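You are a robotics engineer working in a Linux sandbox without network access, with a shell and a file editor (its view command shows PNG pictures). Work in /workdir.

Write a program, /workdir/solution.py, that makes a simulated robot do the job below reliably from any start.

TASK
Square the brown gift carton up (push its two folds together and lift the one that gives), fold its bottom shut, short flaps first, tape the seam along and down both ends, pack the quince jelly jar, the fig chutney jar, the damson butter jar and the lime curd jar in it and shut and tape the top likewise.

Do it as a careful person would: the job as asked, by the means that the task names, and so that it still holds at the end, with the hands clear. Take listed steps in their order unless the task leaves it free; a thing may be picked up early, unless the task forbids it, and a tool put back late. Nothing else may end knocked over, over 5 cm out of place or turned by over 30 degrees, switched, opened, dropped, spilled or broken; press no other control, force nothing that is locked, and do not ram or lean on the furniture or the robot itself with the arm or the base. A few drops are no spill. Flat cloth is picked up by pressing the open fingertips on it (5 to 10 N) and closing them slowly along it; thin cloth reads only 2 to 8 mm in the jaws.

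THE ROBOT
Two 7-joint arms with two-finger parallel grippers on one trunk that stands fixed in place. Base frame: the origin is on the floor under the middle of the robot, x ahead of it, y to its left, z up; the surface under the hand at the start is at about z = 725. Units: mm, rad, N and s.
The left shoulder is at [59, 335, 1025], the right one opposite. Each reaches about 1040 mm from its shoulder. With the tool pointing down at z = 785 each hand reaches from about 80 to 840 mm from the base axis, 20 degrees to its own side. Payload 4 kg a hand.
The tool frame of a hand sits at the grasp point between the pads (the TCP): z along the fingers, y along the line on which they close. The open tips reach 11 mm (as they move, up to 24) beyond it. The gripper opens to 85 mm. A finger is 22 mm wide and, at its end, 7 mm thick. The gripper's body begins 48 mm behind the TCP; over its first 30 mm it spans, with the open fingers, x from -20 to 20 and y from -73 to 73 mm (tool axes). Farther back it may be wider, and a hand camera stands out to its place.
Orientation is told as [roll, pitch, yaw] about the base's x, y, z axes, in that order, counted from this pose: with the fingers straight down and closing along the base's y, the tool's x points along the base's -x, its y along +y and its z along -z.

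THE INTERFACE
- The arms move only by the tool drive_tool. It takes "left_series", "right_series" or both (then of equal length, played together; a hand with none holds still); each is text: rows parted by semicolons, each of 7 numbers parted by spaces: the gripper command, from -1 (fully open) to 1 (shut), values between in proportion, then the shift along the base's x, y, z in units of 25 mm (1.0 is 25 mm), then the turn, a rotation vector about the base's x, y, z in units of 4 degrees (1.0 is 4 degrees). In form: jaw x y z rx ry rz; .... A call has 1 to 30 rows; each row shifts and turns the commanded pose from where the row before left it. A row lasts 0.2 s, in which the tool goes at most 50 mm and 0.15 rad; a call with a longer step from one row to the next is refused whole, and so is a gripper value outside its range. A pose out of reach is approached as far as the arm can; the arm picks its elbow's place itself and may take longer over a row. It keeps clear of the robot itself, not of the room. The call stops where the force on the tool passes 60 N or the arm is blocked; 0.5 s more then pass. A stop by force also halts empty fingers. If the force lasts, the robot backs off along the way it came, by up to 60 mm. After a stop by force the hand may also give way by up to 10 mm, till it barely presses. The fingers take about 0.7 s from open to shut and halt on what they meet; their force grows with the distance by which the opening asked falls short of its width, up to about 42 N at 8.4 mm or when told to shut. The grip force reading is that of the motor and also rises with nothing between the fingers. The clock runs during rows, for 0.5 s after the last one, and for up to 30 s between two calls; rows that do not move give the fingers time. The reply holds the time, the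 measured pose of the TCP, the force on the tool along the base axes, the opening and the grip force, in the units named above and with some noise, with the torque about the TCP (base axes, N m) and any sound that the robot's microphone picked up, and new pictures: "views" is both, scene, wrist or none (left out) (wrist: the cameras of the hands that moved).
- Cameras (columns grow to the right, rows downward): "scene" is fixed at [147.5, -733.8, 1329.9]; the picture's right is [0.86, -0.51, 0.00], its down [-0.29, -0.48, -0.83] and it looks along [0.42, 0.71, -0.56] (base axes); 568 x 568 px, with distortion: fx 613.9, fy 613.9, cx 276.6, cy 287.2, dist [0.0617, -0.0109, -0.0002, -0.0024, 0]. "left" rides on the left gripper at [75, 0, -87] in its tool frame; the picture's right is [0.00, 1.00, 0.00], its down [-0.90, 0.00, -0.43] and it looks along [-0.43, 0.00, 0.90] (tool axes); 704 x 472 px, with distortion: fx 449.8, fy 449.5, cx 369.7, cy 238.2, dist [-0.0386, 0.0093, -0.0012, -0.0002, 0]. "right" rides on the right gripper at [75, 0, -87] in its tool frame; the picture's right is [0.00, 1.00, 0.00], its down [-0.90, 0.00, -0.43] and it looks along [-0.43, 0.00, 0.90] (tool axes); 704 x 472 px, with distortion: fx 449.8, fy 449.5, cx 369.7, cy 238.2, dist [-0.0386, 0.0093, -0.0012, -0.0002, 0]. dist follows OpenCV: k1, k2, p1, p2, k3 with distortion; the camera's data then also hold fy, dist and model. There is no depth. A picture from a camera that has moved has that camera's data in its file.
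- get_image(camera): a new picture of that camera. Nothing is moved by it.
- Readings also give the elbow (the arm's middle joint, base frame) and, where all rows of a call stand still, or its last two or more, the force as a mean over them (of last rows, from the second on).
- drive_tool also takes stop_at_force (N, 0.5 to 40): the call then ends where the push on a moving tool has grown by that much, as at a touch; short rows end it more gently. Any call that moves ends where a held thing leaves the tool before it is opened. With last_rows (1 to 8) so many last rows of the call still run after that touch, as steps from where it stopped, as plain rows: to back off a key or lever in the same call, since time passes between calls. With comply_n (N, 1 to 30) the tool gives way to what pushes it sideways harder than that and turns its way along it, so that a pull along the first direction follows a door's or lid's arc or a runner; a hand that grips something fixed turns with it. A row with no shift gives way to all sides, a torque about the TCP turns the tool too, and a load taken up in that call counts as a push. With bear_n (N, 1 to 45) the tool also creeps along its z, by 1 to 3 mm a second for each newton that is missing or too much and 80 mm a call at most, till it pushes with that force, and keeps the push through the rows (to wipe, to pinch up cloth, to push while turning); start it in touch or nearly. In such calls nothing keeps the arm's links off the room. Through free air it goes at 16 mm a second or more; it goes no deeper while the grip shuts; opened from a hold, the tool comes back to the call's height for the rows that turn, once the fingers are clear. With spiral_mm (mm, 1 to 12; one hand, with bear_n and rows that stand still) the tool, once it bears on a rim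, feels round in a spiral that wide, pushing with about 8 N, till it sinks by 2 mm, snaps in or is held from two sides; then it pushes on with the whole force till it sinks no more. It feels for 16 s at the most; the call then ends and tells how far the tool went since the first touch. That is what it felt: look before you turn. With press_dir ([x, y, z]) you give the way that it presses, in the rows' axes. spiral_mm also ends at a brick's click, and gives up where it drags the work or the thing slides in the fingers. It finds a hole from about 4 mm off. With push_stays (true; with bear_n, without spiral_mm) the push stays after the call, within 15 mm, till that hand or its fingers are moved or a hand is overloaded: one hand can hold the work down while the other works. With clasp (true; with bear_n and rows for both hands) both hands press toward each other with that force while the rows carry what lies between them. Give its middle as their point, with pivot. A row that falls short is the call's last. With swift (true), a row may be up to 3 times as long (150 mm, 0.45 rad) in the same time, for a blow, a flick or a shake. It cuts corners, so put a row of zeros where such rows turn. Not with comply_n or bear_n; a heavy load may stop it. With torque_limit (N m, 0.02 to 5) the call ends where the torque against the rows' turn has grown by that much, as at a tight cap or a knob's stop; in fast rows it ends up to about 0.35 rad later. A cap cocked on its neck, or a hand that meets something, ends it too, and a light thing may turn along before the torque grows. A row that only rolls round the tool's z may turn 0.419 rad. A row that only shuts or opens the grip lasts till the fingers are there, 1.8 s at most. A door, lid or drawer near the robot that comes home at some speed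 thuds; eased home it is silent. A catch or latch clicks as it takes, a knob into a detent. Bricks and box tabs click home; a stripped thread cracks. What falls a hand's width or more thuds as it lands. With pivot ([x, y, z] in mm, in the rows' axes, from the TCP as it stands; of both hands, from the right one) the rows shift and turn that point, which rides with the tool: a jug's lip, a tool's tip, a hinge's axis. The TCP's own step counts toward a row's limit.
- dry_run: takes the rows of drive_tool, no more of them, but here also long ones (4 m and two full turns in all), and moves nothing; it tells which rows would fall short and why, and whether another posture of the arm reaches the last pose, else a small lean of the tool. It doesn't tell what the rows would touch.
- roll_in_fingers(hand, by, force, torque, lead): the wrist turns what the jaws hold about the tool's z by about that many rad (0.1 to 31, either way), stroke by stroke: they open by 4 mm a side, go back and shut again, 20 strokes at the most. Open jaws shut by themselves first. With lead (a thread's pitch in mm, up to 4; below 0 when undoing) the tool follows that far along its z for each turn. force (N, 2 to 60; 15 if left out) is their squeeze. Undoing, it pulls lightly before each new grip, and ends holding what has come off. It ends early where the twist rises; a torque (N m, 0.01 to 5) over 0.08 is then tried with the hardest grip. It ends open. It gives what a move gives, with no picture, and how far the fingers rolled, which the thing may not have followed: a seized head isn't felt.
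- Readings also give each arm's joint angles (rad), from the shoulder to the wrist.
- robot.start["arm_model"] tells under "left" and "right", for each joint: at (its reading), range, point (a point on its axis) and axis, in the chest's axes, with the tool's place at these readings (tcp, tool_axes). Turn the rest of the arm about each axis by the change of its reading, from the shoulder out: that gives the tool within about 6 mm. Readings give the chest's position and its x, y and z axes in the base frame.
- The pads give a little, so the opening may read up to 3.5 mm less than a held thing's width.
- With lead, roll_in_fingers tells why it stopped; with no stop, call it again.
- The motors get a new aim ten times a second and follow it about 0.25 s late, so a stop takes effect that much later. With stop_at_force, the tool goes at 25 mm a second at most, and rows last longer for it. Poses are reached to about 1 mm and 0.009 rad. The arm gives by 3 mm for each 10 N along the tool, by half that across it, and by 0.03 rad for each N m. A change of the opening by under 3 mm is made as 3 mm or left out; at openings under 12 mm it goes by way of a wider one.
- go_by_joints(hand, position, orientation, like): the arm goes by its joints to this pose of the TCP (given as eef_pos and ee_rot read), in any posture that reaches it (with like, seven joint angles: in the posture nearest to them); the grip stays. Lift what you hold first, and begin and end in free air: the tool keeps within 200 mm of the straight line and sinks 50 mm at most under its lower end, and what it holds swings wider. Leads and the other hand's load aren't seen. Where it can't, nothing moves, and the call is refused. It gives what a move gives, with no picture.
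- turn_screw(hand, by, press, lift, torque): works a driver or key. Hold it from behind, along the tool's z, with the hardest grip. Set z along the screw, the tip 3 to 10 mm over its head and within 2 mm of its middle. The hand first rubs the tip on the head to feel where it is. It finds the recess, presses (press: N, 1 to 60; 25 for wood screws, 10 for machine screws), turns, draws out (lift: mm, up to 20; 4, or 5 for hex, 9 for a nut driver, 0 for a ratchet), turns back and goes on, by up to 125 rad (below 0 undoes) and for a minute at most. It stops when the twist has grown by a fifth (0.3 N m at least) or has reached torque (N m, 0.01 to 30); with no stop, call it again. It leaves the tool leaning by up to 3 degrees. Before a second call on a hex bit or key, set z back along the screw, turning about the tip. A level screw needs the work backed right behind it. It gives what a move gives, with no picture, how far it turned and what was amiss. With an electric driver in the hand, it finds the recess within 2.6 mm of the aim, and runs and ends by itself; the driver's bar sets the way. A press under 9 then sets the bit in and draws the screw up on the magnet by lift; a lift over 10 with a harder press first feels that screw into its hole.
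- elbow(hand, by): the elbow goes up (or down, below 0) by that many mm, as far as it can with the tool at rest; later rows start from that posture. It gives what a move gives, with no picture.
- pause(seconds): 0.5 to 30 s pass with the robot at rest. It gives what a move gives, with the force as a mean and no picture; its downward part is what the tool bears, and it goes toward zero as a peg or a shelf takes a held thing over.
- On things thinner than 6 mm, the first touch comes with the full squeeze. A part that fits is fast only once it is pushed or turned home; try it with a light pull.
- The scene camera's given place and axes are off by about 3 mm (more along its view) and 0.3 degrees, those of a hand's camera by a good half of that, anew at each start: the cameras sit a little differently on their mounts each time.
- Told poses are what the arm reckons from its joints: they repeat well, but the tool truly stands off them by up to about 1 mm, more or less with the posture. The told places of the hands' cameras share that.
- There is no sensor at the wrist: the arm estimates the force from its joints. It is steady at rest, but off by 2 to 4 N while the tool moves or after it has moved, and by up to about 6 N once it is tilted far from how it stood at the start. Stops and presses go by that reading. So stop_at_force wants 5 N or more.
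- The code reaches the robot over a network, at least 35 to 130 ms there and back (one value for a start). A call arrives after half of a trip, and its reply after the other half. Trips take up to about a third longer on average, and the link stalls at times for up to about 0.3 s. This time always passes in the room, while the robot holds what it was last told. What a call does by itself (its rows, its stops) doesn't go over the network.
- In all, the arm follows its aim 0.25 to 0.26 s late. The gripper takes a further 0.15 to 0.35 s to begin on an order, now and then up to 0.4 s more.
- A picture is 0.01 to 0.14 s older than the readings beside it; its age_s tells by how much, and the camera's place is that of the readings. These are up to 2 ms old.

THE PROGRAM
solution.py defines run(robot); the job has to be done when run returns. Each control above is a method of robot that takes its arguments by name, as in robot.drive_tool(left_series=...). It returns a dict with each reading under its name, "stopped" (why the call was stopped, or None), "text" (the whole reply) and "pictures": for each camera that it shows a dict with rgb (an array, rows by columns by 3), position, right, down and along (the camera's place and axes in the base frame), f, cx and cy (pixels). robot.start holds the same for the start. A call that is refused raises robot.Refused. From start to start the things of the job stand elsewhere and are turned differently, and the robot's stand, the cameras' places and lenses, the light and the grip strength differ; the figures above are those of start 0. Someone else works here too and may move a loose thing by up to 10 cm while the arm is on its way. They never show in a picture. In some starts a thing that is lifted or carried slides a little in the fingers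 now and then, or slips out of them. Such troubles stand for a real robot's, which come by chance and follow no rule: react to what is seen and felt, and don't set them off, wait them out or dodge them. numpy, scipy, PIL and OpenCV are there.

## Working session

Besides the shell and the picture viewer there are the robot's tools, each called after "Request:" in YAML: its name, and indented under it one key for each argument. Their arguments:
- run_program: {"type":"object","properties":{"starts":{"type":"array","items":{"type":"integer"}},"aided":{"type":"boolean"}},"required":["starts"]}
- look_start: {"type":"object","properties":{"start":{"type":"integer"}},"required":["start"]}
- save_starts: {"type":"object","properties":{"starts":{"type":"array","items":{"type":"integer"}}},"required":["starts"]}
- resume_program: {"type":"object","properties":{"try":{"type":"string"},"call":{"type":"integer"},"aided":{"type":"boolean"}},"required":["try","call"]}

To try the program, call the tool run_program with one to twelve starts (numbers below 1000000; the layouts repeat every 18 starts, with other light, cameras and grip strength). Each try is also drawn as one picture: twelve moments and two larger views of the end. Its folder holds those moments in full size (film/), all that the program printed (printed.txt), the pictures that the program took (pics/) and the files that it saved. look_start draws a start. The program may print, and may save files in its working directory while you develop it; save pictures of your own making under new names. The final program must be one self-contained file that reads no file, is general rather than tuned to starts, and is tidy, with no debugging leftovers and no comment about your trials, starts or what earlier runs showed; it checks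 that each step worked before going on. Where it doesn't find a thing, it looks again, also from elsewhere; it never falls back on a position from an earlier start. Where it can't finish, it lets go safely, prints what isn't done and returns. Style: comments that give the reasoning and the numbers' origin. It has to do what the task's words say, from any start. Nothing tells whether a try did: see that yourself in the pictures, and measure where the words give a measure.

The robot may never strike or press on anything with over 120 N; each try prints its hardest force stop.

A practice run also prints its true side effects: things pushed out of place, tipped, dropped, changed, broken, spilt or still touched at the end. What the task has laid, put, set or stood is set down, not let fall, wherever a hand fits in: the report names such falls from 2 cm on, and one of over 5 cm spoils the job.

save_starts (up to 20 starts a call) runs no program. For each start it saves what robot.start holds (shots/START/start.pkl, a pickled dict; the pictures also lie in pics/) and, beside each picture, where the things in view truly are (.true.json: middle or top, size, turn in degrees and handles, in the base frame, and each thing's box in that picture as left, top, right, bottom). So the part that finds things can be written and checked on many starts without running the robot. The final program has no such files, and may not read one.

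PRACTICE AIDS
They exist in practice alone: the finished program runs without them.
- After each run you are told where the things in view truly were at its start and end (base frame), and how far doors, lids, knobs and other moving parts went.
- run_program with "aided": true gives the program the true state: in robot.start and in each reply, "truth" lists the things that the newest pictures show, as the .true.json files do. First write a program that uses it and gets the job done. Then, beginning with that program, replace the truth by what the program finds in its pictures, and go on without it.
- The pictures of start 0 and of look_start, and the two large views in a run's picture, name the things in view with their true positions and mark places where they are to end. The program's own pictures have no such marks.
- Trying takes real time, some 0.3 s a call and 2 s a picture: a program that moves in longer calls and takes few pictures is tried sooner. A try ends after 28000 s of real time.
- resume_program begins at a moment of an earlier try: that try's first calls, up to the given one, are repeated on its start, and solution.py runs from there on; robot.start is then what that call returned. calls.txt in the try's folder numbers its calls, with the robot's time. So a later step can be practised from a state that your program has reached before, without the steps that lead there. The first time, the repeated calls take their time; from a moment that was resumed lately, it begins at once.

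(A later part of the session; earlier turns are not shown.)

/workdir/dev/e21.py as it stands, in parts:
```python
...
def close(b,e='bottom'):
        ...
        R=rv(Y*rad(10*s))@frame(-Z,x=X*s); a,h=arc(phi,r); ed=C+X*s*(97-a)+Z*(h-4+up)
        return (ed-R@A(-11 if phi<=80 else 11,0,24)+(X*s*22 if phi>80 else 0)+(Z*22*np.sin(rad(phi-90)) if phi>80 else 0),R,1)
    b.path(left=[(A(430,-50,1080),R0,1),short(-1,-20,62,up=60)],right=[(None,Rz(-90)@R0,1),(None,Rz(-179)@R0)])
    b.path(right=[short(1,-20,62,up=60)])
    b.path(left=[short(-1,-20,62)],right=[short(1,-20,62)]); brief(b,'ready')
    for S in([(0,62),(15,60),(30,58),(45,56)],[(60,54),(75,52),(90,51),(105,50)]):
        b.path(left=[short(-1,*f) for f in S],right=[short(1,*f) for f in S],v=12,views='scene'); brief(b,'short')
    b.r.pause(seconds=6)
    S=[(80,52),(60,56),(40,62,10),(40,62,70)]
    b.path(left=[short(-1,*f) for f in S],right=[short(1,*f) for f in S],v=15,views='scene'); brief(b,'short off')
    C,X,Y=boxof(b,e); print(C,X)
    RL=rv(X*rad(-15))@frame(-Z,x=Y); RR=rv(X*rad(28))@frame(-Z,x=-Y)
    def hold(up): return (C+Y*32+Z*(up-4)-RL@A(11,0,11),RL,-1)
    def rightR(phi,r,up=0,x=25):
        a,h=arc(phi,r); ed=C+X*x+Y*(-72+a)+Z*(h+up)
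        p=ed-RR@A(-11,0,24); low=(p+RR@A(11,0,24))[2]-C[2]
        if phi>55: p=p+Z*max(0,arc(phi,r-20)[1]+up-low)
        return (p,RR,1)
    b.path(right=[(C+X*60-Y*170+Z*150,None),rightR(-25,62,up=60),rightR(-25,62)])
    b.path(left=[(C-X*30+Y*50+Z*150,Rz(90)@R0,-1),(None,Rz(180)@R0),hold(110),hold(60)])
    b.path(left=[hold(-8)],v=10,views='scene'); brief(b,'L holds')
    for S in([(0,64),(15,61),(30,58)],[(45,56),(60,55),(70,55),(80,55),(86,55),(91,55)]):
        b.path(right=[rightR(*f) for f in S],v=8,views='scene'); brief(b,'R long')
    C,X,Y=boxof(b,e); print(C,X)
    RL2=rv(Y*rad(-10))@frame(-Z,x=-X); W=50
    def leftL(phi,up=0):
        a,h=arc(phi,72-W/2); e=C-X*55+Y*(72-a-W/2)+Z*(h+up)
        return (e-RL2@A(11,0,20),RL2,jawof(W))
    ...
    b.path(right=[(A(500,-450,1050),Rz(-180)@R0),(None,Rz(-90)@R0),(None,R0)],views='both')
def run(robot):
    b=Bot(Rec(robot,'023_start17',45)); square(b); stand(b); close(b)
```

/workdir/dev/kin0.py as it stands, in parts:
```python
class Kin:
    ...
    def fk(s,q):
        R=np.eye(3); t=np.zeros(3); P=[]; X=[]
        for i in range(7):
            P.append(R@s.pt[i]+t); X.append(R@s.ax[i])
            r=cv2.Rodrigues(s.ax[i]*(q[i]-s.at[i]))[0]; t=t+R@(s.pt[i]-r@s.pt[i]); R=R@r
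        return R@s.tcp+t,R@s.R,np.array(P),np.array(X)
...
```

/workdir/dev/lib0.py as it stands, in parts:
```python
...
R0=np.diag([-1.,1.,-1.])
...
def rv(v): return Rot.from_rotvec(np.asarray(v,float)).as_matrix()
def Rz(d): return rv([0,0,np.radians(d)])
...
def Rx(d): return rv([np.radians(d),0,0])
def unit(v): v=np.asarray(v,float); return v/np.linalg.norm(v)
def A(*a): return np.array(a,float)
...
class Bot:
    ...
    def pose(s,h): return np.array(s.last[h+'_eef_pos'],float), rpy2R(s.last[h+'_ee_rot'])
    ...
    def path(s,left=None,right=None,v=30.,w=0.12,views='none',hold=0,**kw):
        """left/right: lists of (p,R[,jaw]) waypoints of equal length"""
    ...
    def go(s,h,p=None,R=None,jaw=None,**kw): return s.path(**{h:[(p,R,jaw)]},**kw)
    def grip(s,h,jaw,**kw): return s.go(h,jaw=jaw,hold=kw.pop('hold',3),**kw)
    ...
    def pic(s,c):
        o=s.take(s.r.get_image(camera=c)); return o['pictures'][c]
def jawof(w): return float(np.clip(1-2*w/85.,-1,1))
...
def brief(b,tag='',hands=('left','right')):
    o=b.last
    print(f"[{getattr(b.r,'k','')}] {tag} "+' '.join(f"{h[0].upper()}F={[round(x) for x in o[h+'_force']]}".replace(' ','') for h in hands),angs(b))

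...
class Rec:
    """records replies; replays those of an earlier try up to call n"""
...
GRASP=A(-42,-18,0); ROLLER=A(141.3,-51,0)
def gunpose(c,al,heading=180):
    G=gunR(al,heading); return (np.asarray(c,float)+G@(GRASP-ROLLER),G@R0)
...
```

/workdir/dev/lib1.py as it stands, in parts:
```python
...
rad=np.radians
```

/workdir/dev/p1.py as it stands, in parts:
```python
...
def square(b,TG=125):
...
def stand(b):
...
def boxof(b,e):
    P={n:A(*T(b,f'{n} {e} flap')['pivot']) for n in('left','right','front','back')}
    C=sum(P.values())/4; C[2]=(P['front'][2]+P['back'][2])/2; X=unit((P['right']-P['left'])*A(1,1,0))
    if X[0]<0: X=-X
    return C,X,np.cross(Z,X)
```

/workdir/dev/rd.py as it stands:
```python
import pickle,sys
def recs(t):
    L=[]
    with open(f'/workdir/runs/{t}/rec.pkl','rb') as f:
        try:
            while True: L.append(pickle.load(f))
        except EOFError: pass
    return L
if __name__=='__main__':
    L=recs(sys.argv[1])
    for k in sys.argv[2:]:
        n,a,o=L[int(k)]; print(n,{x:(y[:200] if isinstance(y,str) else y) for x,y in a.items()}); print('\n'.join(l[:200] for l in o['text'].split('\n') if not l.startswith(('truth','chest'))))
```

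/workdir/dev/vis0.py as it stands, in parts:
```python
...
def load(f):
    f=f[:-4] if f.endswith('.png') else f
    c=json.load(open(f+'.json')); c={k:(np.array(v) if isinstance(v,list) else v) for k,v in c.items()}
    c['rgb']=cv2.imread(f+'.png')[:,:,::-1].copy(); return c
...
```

```bash
cd /workdir; cat runs/027_start17/calls.txt | tail -9 | cut -c1-200; python dev/rd.py 027_start17 51 53 | cut -c1-400; ls runs/027_start17/pics
```

```text
45 92.9 s drive_tool
46 100.5 s drive_tool
47 103.0 s drive_tool
48 105.6 s drive_tool
49 106.6 s drive_tool
50 108.8 s drive_tool
51 110.6 s drive_tool
52 117.2 s pause
53 119.6 s drive_tool
drive_tool {'views': 'scene', 'left_series': '1.0000 0.1506 0.0000 -0.2464 0.0000 0.0000 0.0000;1.0000 0.1506 0.0000 -0.2464 0.0000 0.0000 0.0000;1.0000 0.0777 0.0000 -0.2673 0.0000 0.0000 0.0000;1.0000 0.0777 0.0000 -0.2673 0.0000 0.0000 0.0000;', 'right_series': '1.0000 -0.1506 0.0000 -0.2464 0.0000 0.0000 0.0000;1.0000 -0.1506 0.0000 -0.2464 0.0000 0.0000 0.0000;1.0000 -0.0777 0.0000 -0.2673 0.
clock: 110.6
left_eef_pos: [434.0, -232.2, 913.5]
left_ee_rot: [-0.004, -0.176, 0.007]
left_force: [4.7, 1.5, 5.2]
left_wrist_torque: [-0.27, 0.26, -0.01]
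left_grip_width: 0.0
left_grip_force: 16.1
left_joint angles: [0.949, 0.951, -0.295, 0.819, 0.408, 1.33, 1.936]
left_elbow: [264.0, 55.9, 1270.8]
right_eef_pos: [558.1, -233.1, 909.9]
right_ee_rot: [-0.002, -0.176, 3.14]
right_force: [-1.0, 1.0, 7.1]
right_wrist_torque: [-0.09, 0.16, 0.18]
right_grip_width: 0.0
right_grip_force: 15.7
right_joint angles: [-0.079, 0.766, -0.48, 1.271, 0.278, 1.347, -0.398]
right_elbow: [348.3, -358.8, 1329.8]
left joints allow a turn about the tool's z of: [1.222, -5.411]
right joints allow a turn about the tool's z of: [2.967, -4.014]
drive_tool {'views': 'scene', 'left_series': '1.0000 0.0996 0.0000 0.4996 0.0000 0.0000 0.0000;1.0000 -0.0657 0.0000 0.3752 0.0000 0.0000 0.0000;1.0000 -0.0657 0.0000 0.3752 0.0000 0.0000 0.0000;1.0000 -0.1215 0.0000 0.3881 0.0000 0.0000 0.0000;1', 'right_series': '1.0000 -0.0996 0.0000 0.4996 0.0000 0.0000 0.0000;1.0000 0.0657 0.0000 0.3752 0.0000 0.0000 0.0000;1.0000 0.0657 0.0000 0.3752 0.0000 
clock: 119.6
left_eef_pos: [420.5, -233.3, 997.5]
left_ee_rot: [0.0, -0.169, 0.002]
left_force: [1.2, 0.4, -1.6]
left_wrist_torque: [0.1, 0.28, -0.22]
left_grip_width: 0.0
left_grip_force: 21.3
left_joint angles: [0.983, 0.915, -0.305, 0.621, 0.396, 1.56, 1.984]
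left_elbow: [249.1, 57.1, 1282.9]
left hand out of reach, approached as far as the arm can: row 9 (row 9: the arm would meet the other arm; short by 14.0 mm and 0.0 rad)
right_eef_pos: [569.3, -232.9, 1012.6]
right_ee_rot: [0.0, -0.174, 3.142]
right_force: [0.3, 0.5, 0.1]
right_wrist_torque: [0.17, 0.11, -0.06]
right_grip_width: 0.0
right_grip_force: 21.5
right_joint angles: [-0.059, 0.717, -0.508, 1.018, 0.264, 1.641, -0.37]
right_elbow: [333.2, -351.9, 1343.8]
left joints allow a turn about the tool's z of: [1.047, -0.698]
right joints allow a turn about the tool's z of: [0.0, -3.84]
065_scene.json
065_scene.png
072_scene.json
072_scene.png
073_scene.json
073_scene.png
076_scene.json
076_scene.png
```

View /workdir/runs/027_start17/film.png

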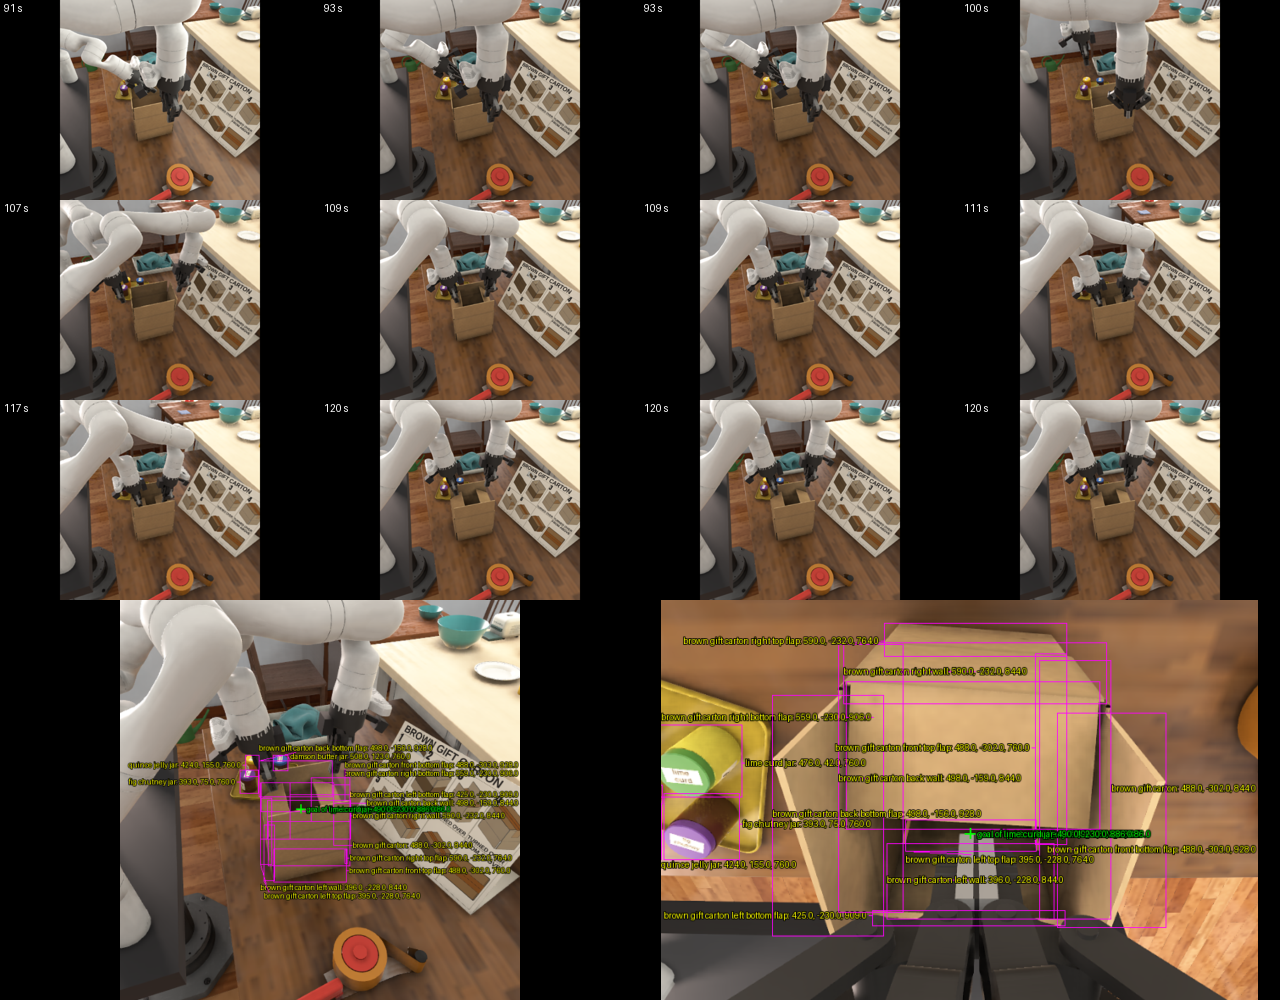

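```bash
cd /workdir/dev; python - <<'EOF'
s=open('e21.py').read()
s=s.replace("""    S=[(80,52),(60,56),(40,62,10),(40,62,70)]
""","""    S=[(80,52),(60,56),(40,62,10)]
""")
s=s.replace("b.path(right=[(C+X*60-Y*170+Z*150,None),rightR(-25,62,up=60),rightR(-25,62)])","b.path(right=[(C+X*60-Y*20+Z*125,rv(X*rad(15))@b.cmd['right'][1]),(C+X*60-Y*170+Z*150,None),rightR(-25,62,up=60),rightR(-25,62)])")
s=s.replace("b.path(left=[(C-X*30+Y*50+Z*150,Rz(90)@R0,-1),(None,Rz(180)@R0),hold(110),hold(60)])","b.path(left=[(C-X*60+Y*20+Z*125,rv(X*rad(-15))@R0,1),(C-X*30+Y*70+Z*140,rv(X*rad(-15))@Rz(90)@R0,-1),(None,rv(X*rad(-15))@Rz(180)@R0),hold(120),hold(60)])")
s=s.replace("Rec(robot,'023_start17',45)","Rec(robot,'027_start17',52)")
open('e21.py','w').write(s)
EOF
cat lib0.py lib1.py p1.py e21.py > ../solution.py
```

```text
(no output)
```

Request:
resume_program:
  try: "027_start17"
  call: 52
  aided: true

```text
start 17: the program ran to its end; ended at 171 s after 15 calls; force stops 0; side effects: pc carton back bottom is still touched; pc carton front bottom is still touched; picture: runs/028_start17/film.png
truly, at the start (base frame, mm): brown gift carton middle [478.0, -160.0, 727.0], turned -97.0 degrees; quince jelly jar middle [424.0, 155.0, 760.0], turned -123.0 degrees; brown gift carton inside top [436.0, -154.0, 798.0], turned -97.0 degrees; fig chutney jar middle [393.0, 75.0, 760.0], turned -114.0 degrees; damson butter jar middle [508.0, 123.0, 760.0], turned -105.0 degrees; lime curd jar middle [476.0, 42.0, 760.0], turned -96.0 degrees; yellow jar tray middle [450.0, 99.0, 731.0], turned -111.0 degrees; brown gift carton back wall middle [460.0, -298.0, 736.0], turned to 178.0 degrees (shut 90.0, open 0.0); brown gift carton left wall middle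 [481.0, -135.0, 733.0], turned to 2.0 degrees (shut 90.0, open 0.0); brown gift carton left top flap middle [560.0, -145.0, 733.0], turned to 0.0 degrees (shut 90.0, open 0.0); brown gift carton back top flap middle [543.0, -309.0, 736.0], turned to 0.0 degrees (shut 90.0, open 0.0); brown gift carton front top flap middle [561.0, -171.0, 727.0], turned to 0.0 degrees (shut 90.0, open 0.0); brown gift carton right wall middle [457.0, -324.0, 729.0], turned to 2.0 degrees (shut 90.0, open 0.0); brown gift carton right top flap middle [536.0, -334.0, 729.0], turned to -0.0 degrees (shut 90.0, open 0.0); brown gift carton left bottom flap middle [402.0, -124.0, 733.0], turned to 0.0 degrees (shut 90.0, open 0.0); brown gift carton back bottom flap middle [377.0, -288.0, 736.0], turned to 0.0 degrees (shut 90.0, open 0.0)
truly, at the end (base frame, mm): brown gift carton middle [492.0, -307.0, 844.0], turned 2.0 degrees; brown gift carton inside top [490.0, -235.0, 886.0], turned 2.0 degrees; fig chutney jar middle [393.0, 75.0, 760.0], turned -114.0 degrees; damson butter jar middle [508.0, 123.0, 760.0], turned -105.0 degrees; lime curd jar middle [476.0, 42.0, 760.0], turned -96.0 degrees; brown gift carton left bottom flap middle [432.0, -238.0, 888.0], turned to 89.7 degrees (shut 90.0, open 0.0); brown gift carton back bottom flap middle [496.0, -199.0, 893.0], turned to 88.5 degrees (shut 90.0, open 0.0); brown gift carton front bottom flap middle [491.0, -271.0, 892.0], turned to 90.0 degrees (shut 90.0, open 0.0); brown gift carton left wall middle [397.0, -237.0, 844.0], turned to 87.2 degrees (shut 90.0, open 0.0); brown gift carton right bottom flap middle [555.0, -231.0, 888.0], turned to 89.7 degrees (shut 90.0, open 0.0); brown gift carton left top flap middle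 [396.0, -237.0, 764.0], turned to -1.0 degrees (shut 90.0, open 0.0); brown gift carton right wall middle [590.0, -232.0, 844.0], turned to 87.2 degrees (shut 90.0, open 0.0); brown gift carton front top flap middle [492.0, -305.0, 760.0], turned to 1.9 degrees (shut 90.0, open 0.0); brown gift carton right top flap middle [590.0, -232.0, 764.0], turned to -0.0 degrees (shut 90.0, open 0.0); red tape gun middle [485.0, -568.0, 754.0], turned 10.0 degrees; yellow jar tray middle [450.0, 99.0, 731.0], turned -111.0 degrees
truly, parts that move: brown gift carton back wall turns from 90 (shut) to 0 (open) degrees: 178 at the start, 92.7 to 178 on the way, 92.8 at the end; brown gift carton left wall turns from 90 (shut) to 0 (open) degrees: 2 at the start, 2 to 87.3 on the way, 87.2 at the end; brown gift carton left top flap turns from 90 (shut) to 0 (open) degrees: 0 at the start, -1 to 0 on the way, -1 at the end; brown gift carton back top flap turns from 90 (shut) to 0 (open) degrees: 0 at the start, -0.4 to 3.4 on the way, -0.4 at the end; brown gift carton front top flap turns from 90 (shut) to 0 (open) degrees: 0 at the start, -1.4 to 1.9 on the way, 1.9 at the end; brown gift carton right wall turns from 90 (shut) to 0 (open) degrees: 2 at the start, 2 to 87.3 on the way, 87.2 at the end; brown gift carton right top flap turns from 90 (shut) to 0 (open) degrees: -0 at the start, -0 to -0 on the way, -0 at the end; brown gift carton left bottom flap turns from 90 (shut) to 0 (open) degrees: 0 at the start, 0 to 94.4 on the way, 89.7 at the end
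[53] short off LF=[1,1,-1] RF=[2,0,0] c=[488, -302, 844] yaw=-1 tilt=90 LW=87 BW=93 b:54,60,-2,-4 
[ 493.   -230.25  892.  ] [ 0.99978751 -0.02061418  0.        ]
[57] L holds LF=[1,0,6] RF=[0,0,2] c=[488, -302, 844] yaw=-1 tilt=90 LW=87 BW=93 b:93,94,-2,-4 
[58] R long LF=[0,3,6] RF=[1,-4,5] c=[489, -298, 844] yaw=-1 tilt=90 LW=87 BW=93 b:94,95,22,-4 t:-1,-0,-1,3 
[59] R long LF=[1,2,6] RF=[-1,-1,9] c=[489, -299, 844] yaw=-1 tilt=90 LW=87 BW=93 b:94,95,84,-4 t:-1,-0,-1,3 
[ 493.25 -226.5   892.  ] [ 0.99988046 -0.01546207  0.        ]
[61] L out LF=[1,1,1] RF=[0,0,8] c=[489, -298, 844] yaw=-1 tilt=90 LW=87 BW=93 b:90,89,86,-4 t:-1,-0,-1,3 
[62] L ready LF=[0,1,0] RF=[0,0,8] c=[489, -298, 844] yaw=-1 tilt=90 LW=87 BW=93 b:90,89,86,-4 t:-1,-0,-1,3 
   clearance -7
[63] L long LF=[2,1,7] RF=[0,0,7] c=[492, -306, 844] yaw=2 tilt=90 LW=87 BW=93 b:90,89,87,71 t:-1,-0,2,-0 
   clearance -4
[64] L press LF=[3,1,10] RF=[2,1,4] c=[492, -307, 844] yaw=2 tilt=90 LW=87 BW=93 b:90,90,90,88 t:-1,-0,2,-0 
[-1.01561686 -3.23661417  0.14371499]
   clearance 1
[65] R off LF=[3,1,10] RF=[0,1,2] c=[492, -307, 844] yaw=2 tilt=90 LW=87 BW=93 b:90,90,90,88 t:-1,-0,2,-0
```

View /workdir/runs/028_start17/film.png

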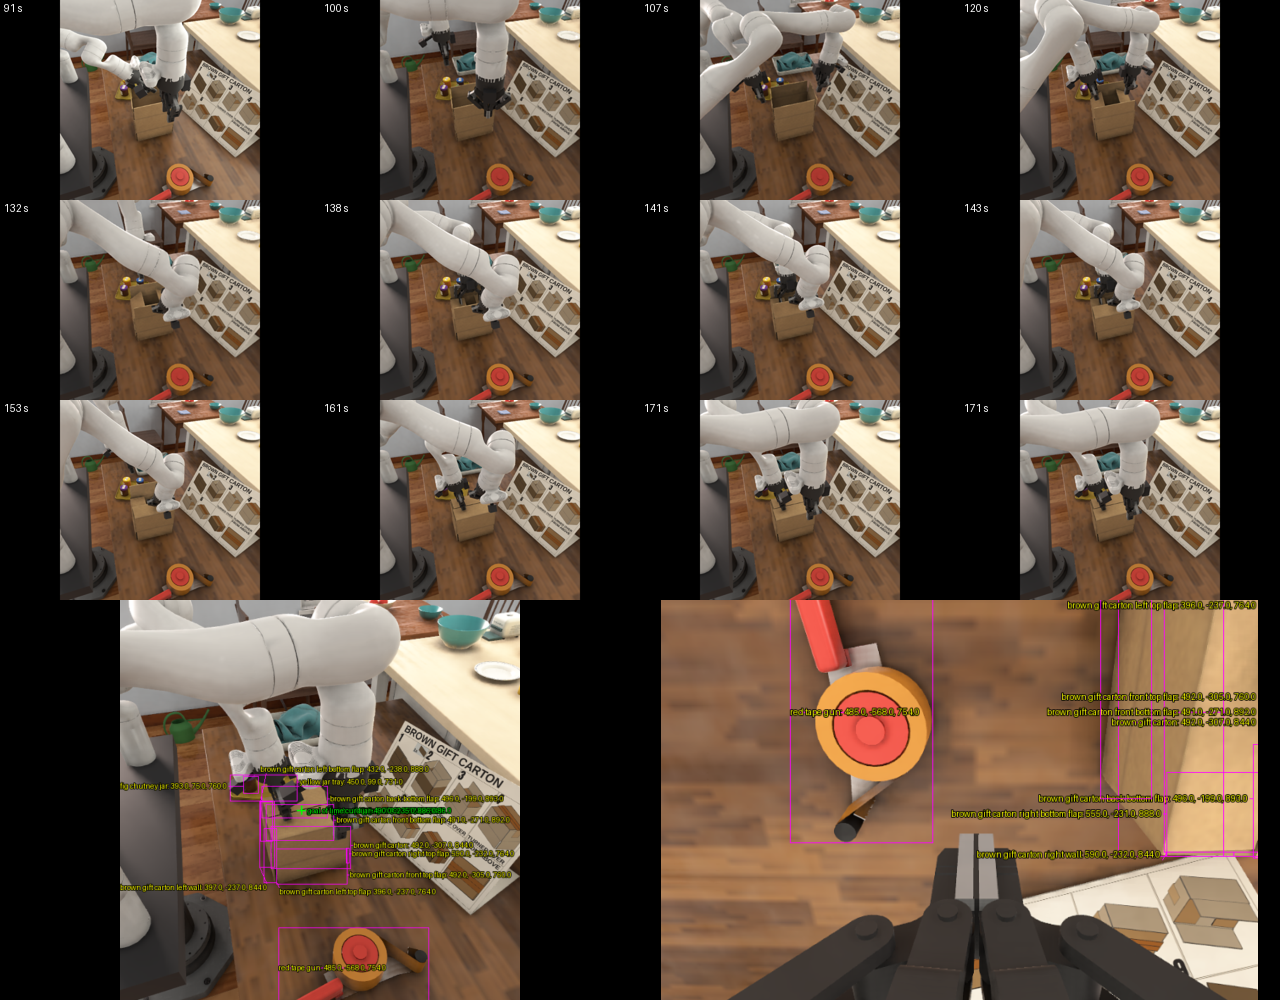

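```bash
cd /workdir; tail -3 runs/028_start17/calls.txt; ls runs/028_start17/pics | tail -8
```

```text
65 161.4 s drive_tool
66 168.0 s drive_tool
67 171.0 s drive_tool
088_scene.json
088_scene.png
090_scene.json
090_scene.png
092_right.json
092_right.png
092_scene.json
092_scene.png
```

```bash
cd /workdir; cat dev/vis0.py; python - <<'EOF'
import cv2
im=cv2.imread('runs/028_start17/pics/092_right.png')
c=im[0:310,130:340]; cv2.imwrite('tmp/a.png',cv2.resize(c,None,fx=3,fy=3,interpolation=cv2.INTER_CUBIC))
EOF
```

```text
import json,cv2,numpy as np
def load(f):
    f=f[:-4] if f.endswith('.png') else f
    c=json.load(open(f+'.json')); c={k:(np.array(v) if isinstance(v,list) else v) for k,v in c.items()}
    c['rgb']=cv2.imread(f+'.png')[:,:,::-1].copy(); return c
def Kof(c): return np.array([[c['f'],0,c['cx']],[0,c['fy'],c['cy']],[0,0,1.]])
def Rof(c): return np.array([c['right'],c['down'],c['along']])
def project(c,P):
    P=np.asarray(P,float); sh=P.shape[:-1]; q=(P.reshape(-1,3)-c['position'])@Rof(c).T
    x=q[:,0]/q[:,2]; y=q[:,1]/q[:,2]; k1,k2,p1,p2,k3=c['dist']; r2=x*x+y*y; d=1+k1*r2+k2*r2*r2+k3*r2**3
    u=c['f']*(x*d+2*p1*x*y+p2*(r2+2*x*x))+c['cx']; v=c['fy']*(y*d+p1*(r2+2*y*y)+2*p2*x*y)+c['cy']
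    bad=(q[:,2]<1)|(r2>2); u[bad]=-1e4; v[bad]=-1e4
    return np.stack([u,v],-1).reshape(*sh,2)
def ray(c,uv):
    n=cv2.undistortPoints(np.asarray(uv,float).reshape(-1,1,2),Kof(c),np.asarray(c['dist'],float)).reshape(-1,2)
    d=np.c_[n,np.ones(len(n))]@Rof(c); return d/np.linalg.norm(d,axis=1)[:,None]
def onz(c,uv,z):
    d=ray(c,uv); return c['position']+d*((z-c['position'][2])/d[:,2])[:,None]
def tri(obs):
    M=np.zeros((3,3)); b=np.zeros(3)
    for c,uv in obs:
        d=ray(c,[uv])[0]; N=np.eye(3)-np.outer(d,d); M+=N; b+=N@c['position']
    return np.linalg.solve(M,b)
def ortho(c,o,ex,ey,xr,yr,s):
    X,Y=np.meshgrid(np.arange(xr[0],xr[1],1/s),np.arange(yr[1],yr[0],-1/s))
    uv=project(c,np.asarray(o)+X[...,None]*np.asarray(ex)+Y[...,None]*np.asarray(ey)).astype(np.float32)
    return cv2.remap(c['rgb'],uv[...,0],uv[...,1],cv2.INTER_CUBIC)
def grid(im,xr,yr,s,st=10):
    im=im.copy()
    for x in range(int(np.ceil(xr[0]/st))*st,int(xr[1]),st):
        for y in range(int(np.ceil(yr[0]/st))*st,int(yr[1]),st):
            cv2.circle(im,(int(round((x-xr[0])*s)),int(round((yr[1]-y)*s))),1,(0,255,255),-1)
        cv2.putText(im,str(x),(int((x-xr[0])*s)-10,12),0,0.35,(255,255,255),1)
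    for y in range(int(np.ceil(yr[0]/st))*st,int(yr[1]),st): cv2.putText(im,str(y),(0,int((yr[1]-y)*s)+4),0,0.35,(255,255,255),1)
    return im
```

View /workdir/tmp/a.png

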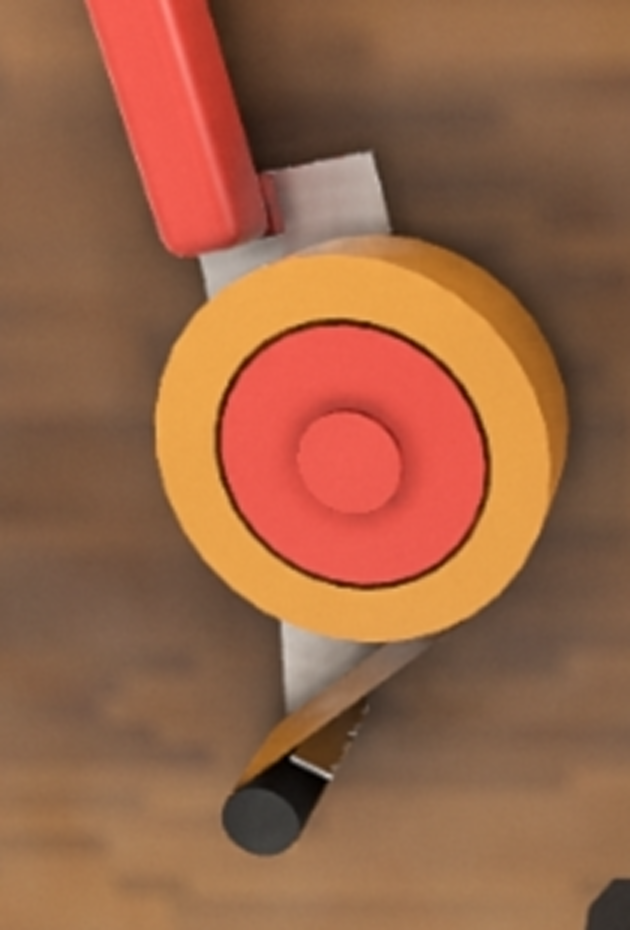

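```bash
cd /workdir/dev; python - <<'EOF'
s=open('e21.py').read()
open('p2.py','w').write(s[:s.index('def run(')])
EOF
cat > e22.py <<'EOF'
def gb(b,tag,C,X):
    o=b.last; p,R=b.pose('right'); r=p+R@R0@(ROLLER-GRASP)-C
    brief(b,f"{tag} rol=({r@X:.1f},{r[2]:.1f}) T={o['right_wrist_torque'][1]}")
def tape(b,e='bottom'):
    C,X,Y=boxof(b,e); hd=180+np.degrees(np.arctan2(X[1],X[0])); C=C+Z*1.75
    g=b.truth['red tape gun']; G0=Rz(g['yaw']); pg=A(*g['centre'])+G0@GRASP
    b.path(right=[(pg+Z*120,G0@R0,jawof(50)),(pg,G0@R0)]); b.grip('right',1)
    b.go('right',pg+Z*250)
    P=lambda x,z,al:gunpose(C+X*x+Z*z,al,hd)
    p,R=P(130,60,90)
    b.path(right=[(p-Y*100,R),(p,R),P(130,-48,90)],hold=3,views='both'); gb(b,'behind',C,X); b.pic('left')
    for x in (113,109,105):
        b.go('right',*P(x,-48,90),v=5,hold=2); gb(b,'in',C,X)
    for z in (-30,-10):
        b.go('right',*P(105,z,90),v=5); gb(b,'up',C,X)
    b.path(right=[P(105,-2,90),P(104,4,90),P(99,8,90),P(90,8,90)],v=4,views='both'); gb(b,'edge',C,X)
    for x in (60,25):
        b.go('right',*P(x,8,90),v=6); gb(b,'top',C,X)
    b.pic('left'); b.pic('scene'); print([k for k in b.truth if 'tape' in k],b.truth['red tape gun'])
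def run(robot):
    b=Bot(Rec(robot,'028_start17',67)); square(b); stand(b); close(b); tape(b)
EOF
cat lib0.py lib1.py p1.py p2.py e22.py > ../solution.py
```

```text
(no output)
```

Request:
resume_program:
  try: "028_start17"
  call: 67
  aided: true

```text
start 17: the program crashed; ended at 183 s after 4 calls; force stops 0; side effects: pc carton back bottom is still touched; pc carton front bottom is still touched; pc gun is still touched; picture: runs/029_start17/film.png
truly, at the start (base frame, mm): brown gift carton middle [478.0, -160.0, 727.0], turned -97.0 degrees; quince jelly jar middle [424.0, 155.0, 760.0], turned -123.0 degrees; brown gift carton inside top [436.0, -154.0, 798.0], turned -97.0 degrees; fig chutney jar middle [393.0, 75.0, 760.0], turned -114.0 degrees; damson butter jar middle [508.0, 123.0, 760.0], turned -105.0 degrees; lime curd jar middle [476.0, 42.0, 760.0], turned -96.0 degrees; yellow jar tray middle [450.0, 99.0, 731.0], turned -111.0 degrees; brown gift carton back wall middle [460.0, -298.0, 736.0], turned to 178.0 degrees (shut 90.0, open 0.0); brown gift carton left wall middle [481.0, -135.0, 733.0], turned to 2.0 degrees (shut 90.0, open 0.0); brown gift carton left top flap middle [560.0, -145.0, 733.0], turned to 0.0 degrees (shut 90.0, open 0.0); brown gift carton back top flap middle [543.0, -309.0, 736.0], turned to 0.0 degrees (shut 90.0, open 0.0); brown gift carton front top flap middle [561.0, -171.0, 727.0], turned to 0.0 degrees (shut 90.0, open 0.0); brown gift carton right wall middle [457.0, -324.0, 729.0], turned to 2.0 degrees (shut 90.0, open 0.0); brown gift carton right top flap middle [536.0, -334.0, 729.0], turned to -0.0 degrees (shut 90.0, open 0.0); brown gift carton left bottom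 flap middle [402.0, -124.0, 733.0], turned to 0.0 degrees (shut 90.0, open 0.0); brown gift carton back bottom flap middle [377.0, -288.0, 736.0], turned to 0.0 degrees (shut 90.0, open 0.0)
truly, at the end (base frame, mm): brown gift carton middle [492.0, -306.0, 844.0], turned 2.0 degrees; brown gift carton inside top [490.0, -235.0, 886.0], turned 2.0 degrees; fig chutney jar middle [393.0, 75.0, 760.0], turned -114.0 degrees; damson butter jar middle [508.0, 123.0, 760.0], turned -105.0 degrees; lime curd jar middle [476.0, 42.0, 760.0], turned -96.0 degrees; brown gift carton left bottom flap middle [432.0, -238.0, 888.0], turned to 89.7 degrees (shut 90.0, open 0.0); brown gift carton back bottom flap middle [496.0, -198.0, 893.0], turned to 88.8 degrees (shut 90.0, open 0.0); brown gift carton front bottom flap middle [491.0, -271.0, 892.0], turned to 90.0 degrees (shut 90.0, open 0.0); red tape gun middle [550.0, -498.0, 1007.0], turned 9.0 degrees; brown gift carton left wall middle [397.0, -237.0, 844.0], turned to 87.2 degrees (shut 90.0, open 0.0); brown gift carton back wall middle [495.0, -163.0, 844.0], turned to 92.8 degrees (shut 90.0, open 0.0); brown gift carton right bottom flap middle [555.0, -231.0, 888.0], turned to 89.7 degrees (shut 90.0, open 0.0); brown gift carton left top flap middle [396.0, -237.0, 764.0], turned to -1.0 degrees (shut 90.0, open 0.0); brown gift carton right wall middle [590.0, -232.0, 844.0], turned to 87.2 degrees (shut 90.0, open 0.0); brown gift carton front top flap middle [492.0, -305.0, 760.0], turned to 1.8 degrees (shut 90.0, open 0.0); brown gift carton right top flap middle [590.0, -232.0, 764.0], turned to -0.0 degrees (shut 90.0, open 0.0)
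truly, parts that move: brown gift carton back wall turns from 90 (shut) to 0 (open) degrees: 178 at the start, 92.7 to 178 on the way, 92.8 at the end; brown gift carton left wall turns from 90 (shut) to 0 (open) degrees: 2 at the start, 2 to 87.3 on the way, 87.2 at the end; brown gift carton left top flap turns from 90 (shut) to 0 (open) degrees: 0 at the start, -1 to 0 on the way, -1 at the end; brown gift carton back top flap turns from 90 (shut) to 0 (open) degrees: 0 at the start, -0.4 to 3.4 on the way, -0.4 at the end; brown gift carton front top flap turns from 90 (shut) to 0 (open) degrees: 0 at the start, -1.4 to 1.9 on the way, 1.8 at the end; brown gift carton right wall turns from 90 (shut) to 0 (open) degrees: 2 at the start, 2 to 87.3 on the way, 87.2 at the end; brown gift carton right top flap turns from 90 (shut) to 0 (open) degrees: -0 at the start, -0 to -0 on the way, -0 at the end; brown gift carton left bottom flap turns from 90 (shut) to 0 (open) degrees: 0 at the start, 0 to 94.4 on the way, 89.7 at the end
   # right hand out of reach, approached as far as the arm can: row 6 (row 6: joint 6, 7 at its end (1 is at the shoulder); short by 7.0 mm and 0.052 rad)
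Traceback (most recent call last):
  File "solution.py", line 305, in run
    b=Bot(Rec(robot,'028_start17',67)); square(b); stand(b); close(b); tape(b)
                                                                       ~~~~^^^
  File "solution.py", line 295, in tape
    b.path(right=[(p-Y*100,R),(p,R),P(130,-48,90)],hold=3,views='both'); gb(b,'behind',C,X); b.pic('left')
    ~~~~~~^^^^^^^^^^^^^^^^^^^^^^^^^^^^^^^^^^^^^^^^^^^^^^^^^^^^^^^^^^^^^
  File "solution.py", line 167, in path2
    return _path(s,left=left,right=right,**kw)
  File "solution.py", line 60, in path
    if e>20: raise RuntimeError(f'{h} short by {e:.0f}')
             ^^^^^^^^^^^^^^^^^^^^^^^^^^^^^^^^^^^^^^^^^^^
RuntimeError: right short by 322
```

```bash
cd /workdir; cat dev/kin0.py; python dev/rd.py 029_start17 70 71 | cut -c1-200 | grep -E "right_(eef|ee|joint|elbow|force)|right joints"; python - <<'EOF'
import pickle,numpy as np
for k in (0,17,5):
    s=pickle.load(open(f'/workdir/shots/{k}/start.pkl','rb'))
    for h in('left','right'):
        m=s['arm_model'][h]
        if k==0: print(h,m)
        else: print(k,h,s[h+'_joint angles'])
print([ (k,type(v).__name__) for k,v in s.items()])
EOF
```

```text
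class Kin:
    def __init__(s,start,h):
        m=start['arm_model'][h]; C=np.array(start['chest axes']).T; c=np.array(start['chest position'])
        s.at=np.array(m['at']); s.lo,s.hi=np.array(m['range']).T
        s.pt=np.array(m['point'])@C.T+c; s.ax=np.array(m['axis'])@C.T; s.ax/=np.linalg.norm(s.ax,axis=1)[:,None]
        s.tcp=C@np.array(m['tcp'])+c; s.R=Rot.from_matrix(C@np.array(m['tool_axes']).T).as_matrix()
    def fk(s,q):
        R=np.eye(3); t=np.zeros(3); P=[]; X=[]
        for i in range(7):
            P.append(R@s.pt[i]+t); X.append(R@s.ax[i])
            r=cv2.Rodrigues(s.ax[i]*(q[i]-s.at[i]))[0]; t=t+R@(s.pt[i]-r@s.pt[i]); R=R@r
        return R@s.tcp+t,R@s.R,np.array(P),np.array(X)
    def ik(s,p,R,q,it=60,mg=0.05):
        q=np.array(q,float)
        for _ in range(it):
            pp,RR,P,X=s.fk(q); e=np.r_[(p-pp)/300,cv2.Rodrigues(R@RR.T)[0].ravel()]
            if np.linalg.norm(e)<1e-3: return q,True
            J=np.vstack([np.cross(X,pp-P).T/300,X.T])
            d=J.T@np.linalg.solve(J@J.T+1e-3*np.eye(6),e)
            f=~(((q>=s.hi-mg)&(d>0))|((q<=s.lo+mg)&(d<0)))
            if not f.all(): J=J*f; d=J.T@np.linalg.solve(J@J.T+1e-3*np.eye(6),e)
            q=np.clip(q+d*min(1,0.4/max(1e-9,np.abs(d).max())),s.lo+mg,s.hi-mg)
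        return q,False
right_eef_pos: [446.1, -594.3, 1003.4]
right_ee_rot: [-0.005, 0.009, 0.173]
right_force: [0.2, 1.0, -2.2]
right_joint angles: [-1.274, 1.023, -1.71, 1.442, 1.04, 1.766, 3.058]
right_elbow: [151.9, -673.9, 1249.0]
right joints allow a turn about the tool's z of: [6.283, 0.0]
right_eef_pos: [508.4, -515.8, 1042.7]
right_ee_rot: [0.326, 0.393, -0.164]
right_force: [0.9, 1.3, -3.1]
right_joint angles: [-0.757, 0.929, -0.845, 0.73, 0.307, 2.053, 3.047]
right_elbow: [297.8, -564.7, 1281.1]
right joints allow a turn about the tool's z of: [6.283, 0.0]
left {'at': [-0.11554, 0.42289, -0.56636, 1.43431, 0.22742, 1.34896, 2.67891], 'range': [[-3.05433, 3.05433], [-2.19911, 2.19911], [-3.05433, 3.05433], [0.03491, 2.53073], [-3.05433, 3.05433], [-2.04204, 2.04204], [-3.05433, 3.05433]], 'point': [[60.0, 330.0, -128.4], [59.4, 335.3, 0.0], [144.4, 351.6, 191.8], [227.7, 355.9, 385.1], [407.4, 259.7, 340.9], [499.9, 213.6, 317.7], [500.0, 213.4, 150.2]], 'axis': [[0.0, 0.0, -1.0], [-0.1152, 0.9933, 0.0], [0.4077, 0.0473, 0.9119], [0.3889, 0.8946, -0.2202], [0.874, -0.4338, -0.219], [0.4446, 0.8957, -0.0002], [0.0009, -0.0007, -1.0]], 'slides': [False, False, False, False, False, False, False], 'tcp': [500.1, 213.3, 8.2], 'tool_axes': [[-1.0, -0.002, -0.0009], [-0.002, 1.0, -0.0007], [0.0009, -0.0007, -1.0]]}
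right {'at': [-0.42324, 0.54454, -1.1198, 1.38527, 0.4873, 1.50814, 2.48046], 'range': [[-3.05433, 3.05433], [-2.19911, 2.19911], [-3.05433, 3.05433], [0.03491, 2.53073], [-3.05433, 3.05433], [-2.04204, 2.04204], [-3.05433, 3.05433]], 'point': [[60.0, -330.0, -128.4], [57.8, -334.9, 0.0], [154.5, -385.5, 180.0], [250.6, -425.7, 362.9], [410.7, -292.6, 352.5], [493.7, -227.1, 345.7], [493.6, -227.3, 178.3]], 'axis': [[0.0, 0.0, 1.0], [0.4108, 0.9117, 0.0], [-0.4723, 0.2128, -0.8554], [-0.5229, 0.7136, 0.4662], [-0.7845, -0.6168, 0.0641], [-0.6181, 0.7861, -0.0013], [0.0004, 0.0019, 1.0]], 'slides': [False, False, False, False, False, False, False], 'tcp': [493.5, -227.6, 36.2], 'tool_axes': [[-1.0, -0.0052, 0.0004], [-0.0052, 1.0, -0.0019], [-0.0004, -0.0019, -1.0]]}
17 left [-0.075, 0.607, -0.742, 1.435, 0.417, 1.26, 2.44]
17 right [-0.387, 0.579, -1.077, 1.461, 0.51, 1.403, 2.435]
5 left [-0.182, 0.459, -0.642, 1.534, 0.284, 1.243, 2.639]
5 right [-0.117, 0.33, -0.764, 1.501, 0.229, 1.401, 2.484]
[('stopped', 'NoneType'), ('text', 'str'), ('clock', 'float'), ('left_eef_pos', 'list'), ('left_ee_rot', 'list'), ('left_force', 'list'), ('left_wrist_torque', 'list'), ('left_grip_width', 'float'), ('left_grip_force', 'float'), ('left_joint angles', 'list'), ('left_elbow', 'list'), ('right_eef_pos', 'list'), ('right_ee_rot', 'list'), ('right_force', 'list'), ('right_wrist_torque', 'list'), ('right_grip_width', 'float'), ('right_grip_force', 'float'), ('right_joint angles', 'list'), ('right_elbow', 'list'), ('chest position', 'list'), ('chest axes', 'list'), ('pictures', 'dict'), ('arm_model', 'dict')]
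```

```bash
cd /workdir/dev; cat > kin1.py <<'EOF'
exec(open('/workdir/dev/lib0.py').read()); exec(open('/workdir/dev/kin0.py').read())
np.set_printoptions(precision=2,suppress=True,linewidth=200)
S0=pickle.load(open('/workdir/shots/0/start.pkl','rb')); K={h:Kin(S0,h) for h in('left','right')}
def swivel(k,q,sg):
    _,_,P,_=k.fk(q); s,e,w=P[1],P[3],P[5]; n=unit(w-s); up=unit(Z-n*n[2]); out=np.cross(up,n)*sg
    return np.degrees(np.arctan2((e-s)@out,(e-s)@up))
def iks(h,p,R,sw,q0=None):
    from scipy.optimize import least_squares
    k=K[h]; sg=1 if h=='left' else -1
    def f(q):
        pp,RR,P,X=k.fk(q); return np.r_[(p-pp)/300,cv2.Rodrigues(R@RR.T)[0].ravel(),np.radians((swivel(k,q,sg)-sw+180)%360-180)]
    best=None
    for d5 in(0,1.5,-1.5,3):
      for d7 in(0,-2.5):
        q=k.at.copy() if q0 is None else q0.copy(); q[4]+=d5; q[6]+=d7
        r=least_squares(f,q,method='lm',max_nfev=400); q=(r.x+np.pi)%(2*np.pi)-np.pi
        if r.cost<1e-6 and q[3]>0:
            if q[1]<0: q[0]+=np.pi; q[1]*=-1; q[2]+=np.pi
            if q[5]<0: q[4]+=np.pi; q[5]*=-1; q[6]+=np.pi
            return (q+np.pi)%(2*np.pi)-np.pi
    return None
def table(h,items,sws=(0,30,60,90)):
    for n,(p,R) in items:
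        out=[]
        for sw in sws:
            q=iks(h,p,R,sw); out.append('-'*20 if q is None else ' '.join(f'{np.degrees(x):4.0f}' for x in q[3:]))
        print(f'{n:18s}',' | '.join(out),'  W',np.round(p-R[:,2]*310))
EOF
cat > t3.py <<'EOF'
exec(open('kin1.py').read())
print(swivel(K['right'],K['right'].at,-1),swivel(K['left'],K['left'].at,1),swivel(K['right'],A(-1.274, 1.023, -1.71, 1.442, 1.04, 1.766, 3.058),-1))
it=[('grasp +10',(A(446,-594,754),Rz(10)@R0)),('grasp -27',(A(400,-420,754),Rz(-27)@R0)),('up',(A(446,-594,1000),Rz(10)@R0)),('up0',(A(480,-400,1000),R0))]
for r in (30,60,90): it.append((f'rollX{r}',(A(500,-400,1000),Rx(r)@R0)))
for top in(894,824):
  for x,z,al in[(130,-48,90),(0,12,90),(0,12,60),(-97,12,40),(-110,-48,40),(-110,-48,65)]:
    it.append((f'{top} {x} {z} {al}',gunpose(A(495+x,-230,top+z),al)))
table('right',it)
EOF
python t3.py
```

```text
35.75864450536809 15.920480085879062 77.55082699768936
grasp +10           102   -2   33 -134 |  101   45   44 -174 |  101   71   66  169 |  101   87   91  163   W [ 446. -594. 1064.]
grasp -27           125   -3   18  171 |  124   60   34  110 |  123   77   61   95 |  123   86   90   90   W [ 400. -420. 1064.]
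up                   85   -1   71 -135 |   84   26   76 -158 |   83   48   90 -177 |   83   66  109  171   W [ 446. -594. 1310.]
up0                  93   -0   69 -170 |   92   26   74  165 |   91   47   88  145 |   91   63  108  130   W [ 480. -400. 1310.]
rollX30              84  -27   83 -145 |   83   -3   77 -167 |   83   22   80  170 |   83   44   92  151   W [ 500. -555. 1268.]
rollX60              79  -45  100 -132 |   78  -25   88 -149 |   78   -1   82 -170 |   78   22   86  168   W [ 500. -668. 1155.]
rollX90              76  -58  117 -125 |   76  -41  101 -139 |   75  -21   90 -157 |   75    2   86 -177   W [ 500. -710. 1000.]
894 130 -48 90       62  -79  106  127 |   61  -56   90  121 |   60  -29   78  108 |   60   -0   73   91   W [ 658. -540. 1029.]
894 0 12 90          92  -72  107  140 |   91  -55   85  130 |   91  -33   68  112 |   90   -3   60   87   W [ 528. -540. 1089.]
894 0 12 60         110  -64  105 -177 |  109  -53   82  169 |  109  -33   62  148 |  108   -4   53  118   W [ 432. -540. 1081.]
894 -97 12 40       134  -46   97 -136 |  133  -42   76 -157 |  132  -28   57  177 |  132   -3   48  141   W [ 279. -540. 1049.]
894 -110 -48 40     135  -44   88 -126 |  135  -38   68 -149 |  134  -20   53 -179 |  134    8   48  142   W [ 266. -540.  989.]
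894 -110 -48 65     126  -53   98 -164 |  125  -46   75  178 |  124  -28   56  152 |  124    1   48  117   W [ 337. -540. 1026.]
824 130 -48 90       61  -78  105  133 |   60  -54   90  126 |   59  -28   78  113 |   59    2   74   96   W [ 658. -540.  959.]
824 0 12 90          93  -70  104  148 |   92  -53   82  137 |   91  -30   66  118 |   91    0   59   92   W [ 528. -540. 1019.]
824 0 12 60         111  -62  101 -168 |  110  -50   78  177 |  109  -29   60  155 |  109    1   52  122   W [ 432. -540. 1011.]
824 -97 12 40       134  -46   88 -126 |  133  -39   68 -149 |  132  -20   52 -178 |  132    9   48  143   W [ 279. -540.  979.]
824 -110 -48 40     133  -45   81 -119 |  132  -34   61 -143 |  131  -11   49 -176 |  131   19   50  144   W [ 266. -540.  919.]
824 -110 -48 65     125  -53   92 -155 |  124  -43   69 -175 |  123  -22   53  157 |  123    9   49  120   W [ 337. -540.  956.]
```

```bash
cd /workdir/dev; cat > t4.py <<'EOF'
exec(open('kin1.py').read())
f=open('/workdir/runs/029_start17/rec.pkl','rb'); L=[]
try:
    while True:
        n,a,o=pickle.load(f); o.pop('pictures',None); L.append((n,a,o))
except EOFError: pass
st=L[0][2]; K={h:Kin(st,h) for h in('left','right')}
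prev=st
for i,(n,a,o) in enumerate(L[1:],1):
    if n=='drive_tool':
        for h in('left','right'):
            if h+'_series' not in a: continue
            k=K[h]; q=A(*prev[h+'_joint angles']); q0=q.copy(); p,R,_,_=k.fk(q)
            for r in a[h+'_series'].split(';'):
                r=A(*map(float,r.split())); p=p+r[1:4]*25; R=rv(np.radians(r[4:]*4))@R
                q,ok=k.ik(p,R,q,mg=0)
            qt=A(*o[h+'_joint angles']); sg=1 if h=='left' else -1
            if np.abs(qt-q0).max()>0.25: print(i,h[0],f'sw {swivel(k,q0,sg):4.0f} -> pred {swivel(k,q,sg):4.0f} true {swivel(k,qt,sg):4.0f}',np.round(np.degrees(qt)).astype(int))
    if 'left_joint angles' in o: prev=o
EOF
python t4.py
```

```text
1 l sw   26 -> pred   14 true   15 [ 29  54 -17  82  13  43  49]
1 r sw   35 -> pred   18 true   18 [-34  43 -25 115  23  28  77]
19 l sw   26 -> pred   24 true   23 [  3  36 -37  84  -2  55  66]
19 r sw   25 -> pred   22 true   21 [-61  23 -49  88   2  78  96]
20 r sw   21 -> pred   40 true   43 [-60  35 -72  81  34  87 170]
21 l sw   23 -> pred    5 true    6 [ 52  47  -7 127  -3 -84  95]
22 l sw    6 -> pred   14 true   15 [  66   59  -15  133  -21 -105   98]
26 l sw    8 -> pred    8 true    8 [ 60  56  -8 128 -12 -95  96]
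27 l sw    8 -> pred   30 true   30 [ 20  50 -37  66 -10  41  58]
29 r sw   43 -> pred   20 true   19 [-61  17 -60 102 -16  71  97]
30 r sw   19 -> pred   22 true   23 [-52  22 -58 111 -14  56  94]
38 r sw   33 -> pred   23 true   23 [-65  22 -58 111 -12  61 104]
40 r sw   23 -> pred   21 true   20 [-72  18 -60 100 -14  77 107]
41 r sw   20 -> pred   44 true   44 [-58  34 -73  73  32  95 172]
42 l sw   30 -> pred  -53 true  -42 [ 94  50  57  82  -3  37 -57]
45 l sw  -42 -> pred  -41 true  -33 [ 97  42  51  83  11  44 -68]
46 l sw  -33 -> pred   14 true   15 [ 41  35 -21  56  14  89 122]
46 r sw   44 -> pred   22 true   21 [-47  24 -43  73  16  89  76]
47 l sw   15 -> pred   15 true   16 [ 61  47 -17  41  22  90 108]
47 r sw   21 -> pred   13 true   13 [-38  21 -28  73  10  88  12]
48 r sw   13 -> pred   24 true   23 [  2  51 -25  35  17 106 -17]
50 r sw   22 -> pred   20 true   21 [ -4  43 -28  66  16  84 -22]
54 r sw   20 -> pred   10 true   10 [-32  31 -17  89 -20  70 -67]
55 l sw   16 -> pred   -5 true   -5 [ 49  39   8  55 -16  76 -35]
56 l sw   -5 -> pred  -19 true  -19 [  55   50   24   47  -31   77 -124]
60 l sw  -19 -> pred    3 true    4 [45 35 -5 62  3 83 28]
61 l sw    4 -> pred   16 true   16 [ 38  32 -25  70  22  76 117]
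63 l sw   18 -> pred   20 true   20 [ 52  55 -22  44  27  80 112]
65 r sw   11 -> pred    9 true   10 [-28  27 -18  87 -20  74 -73]
66 r sw   10 -> pred   31 true   31 [-48  30 -56  79  25  84  97]
67 r sw   31 -> pred   48 true   49 [-55  39 -76  79  38  90 163]
68 r sw   49 -> pred   62 true   61 [-71  69 -68 101  71  66 168]
70 r sw   61 -> pred   78 true   78 [-73  59 -98  83  60 101 175]
71 r sw   78 -> pred   92 true   42 [-43  53 -48  42  18 118 175]
```

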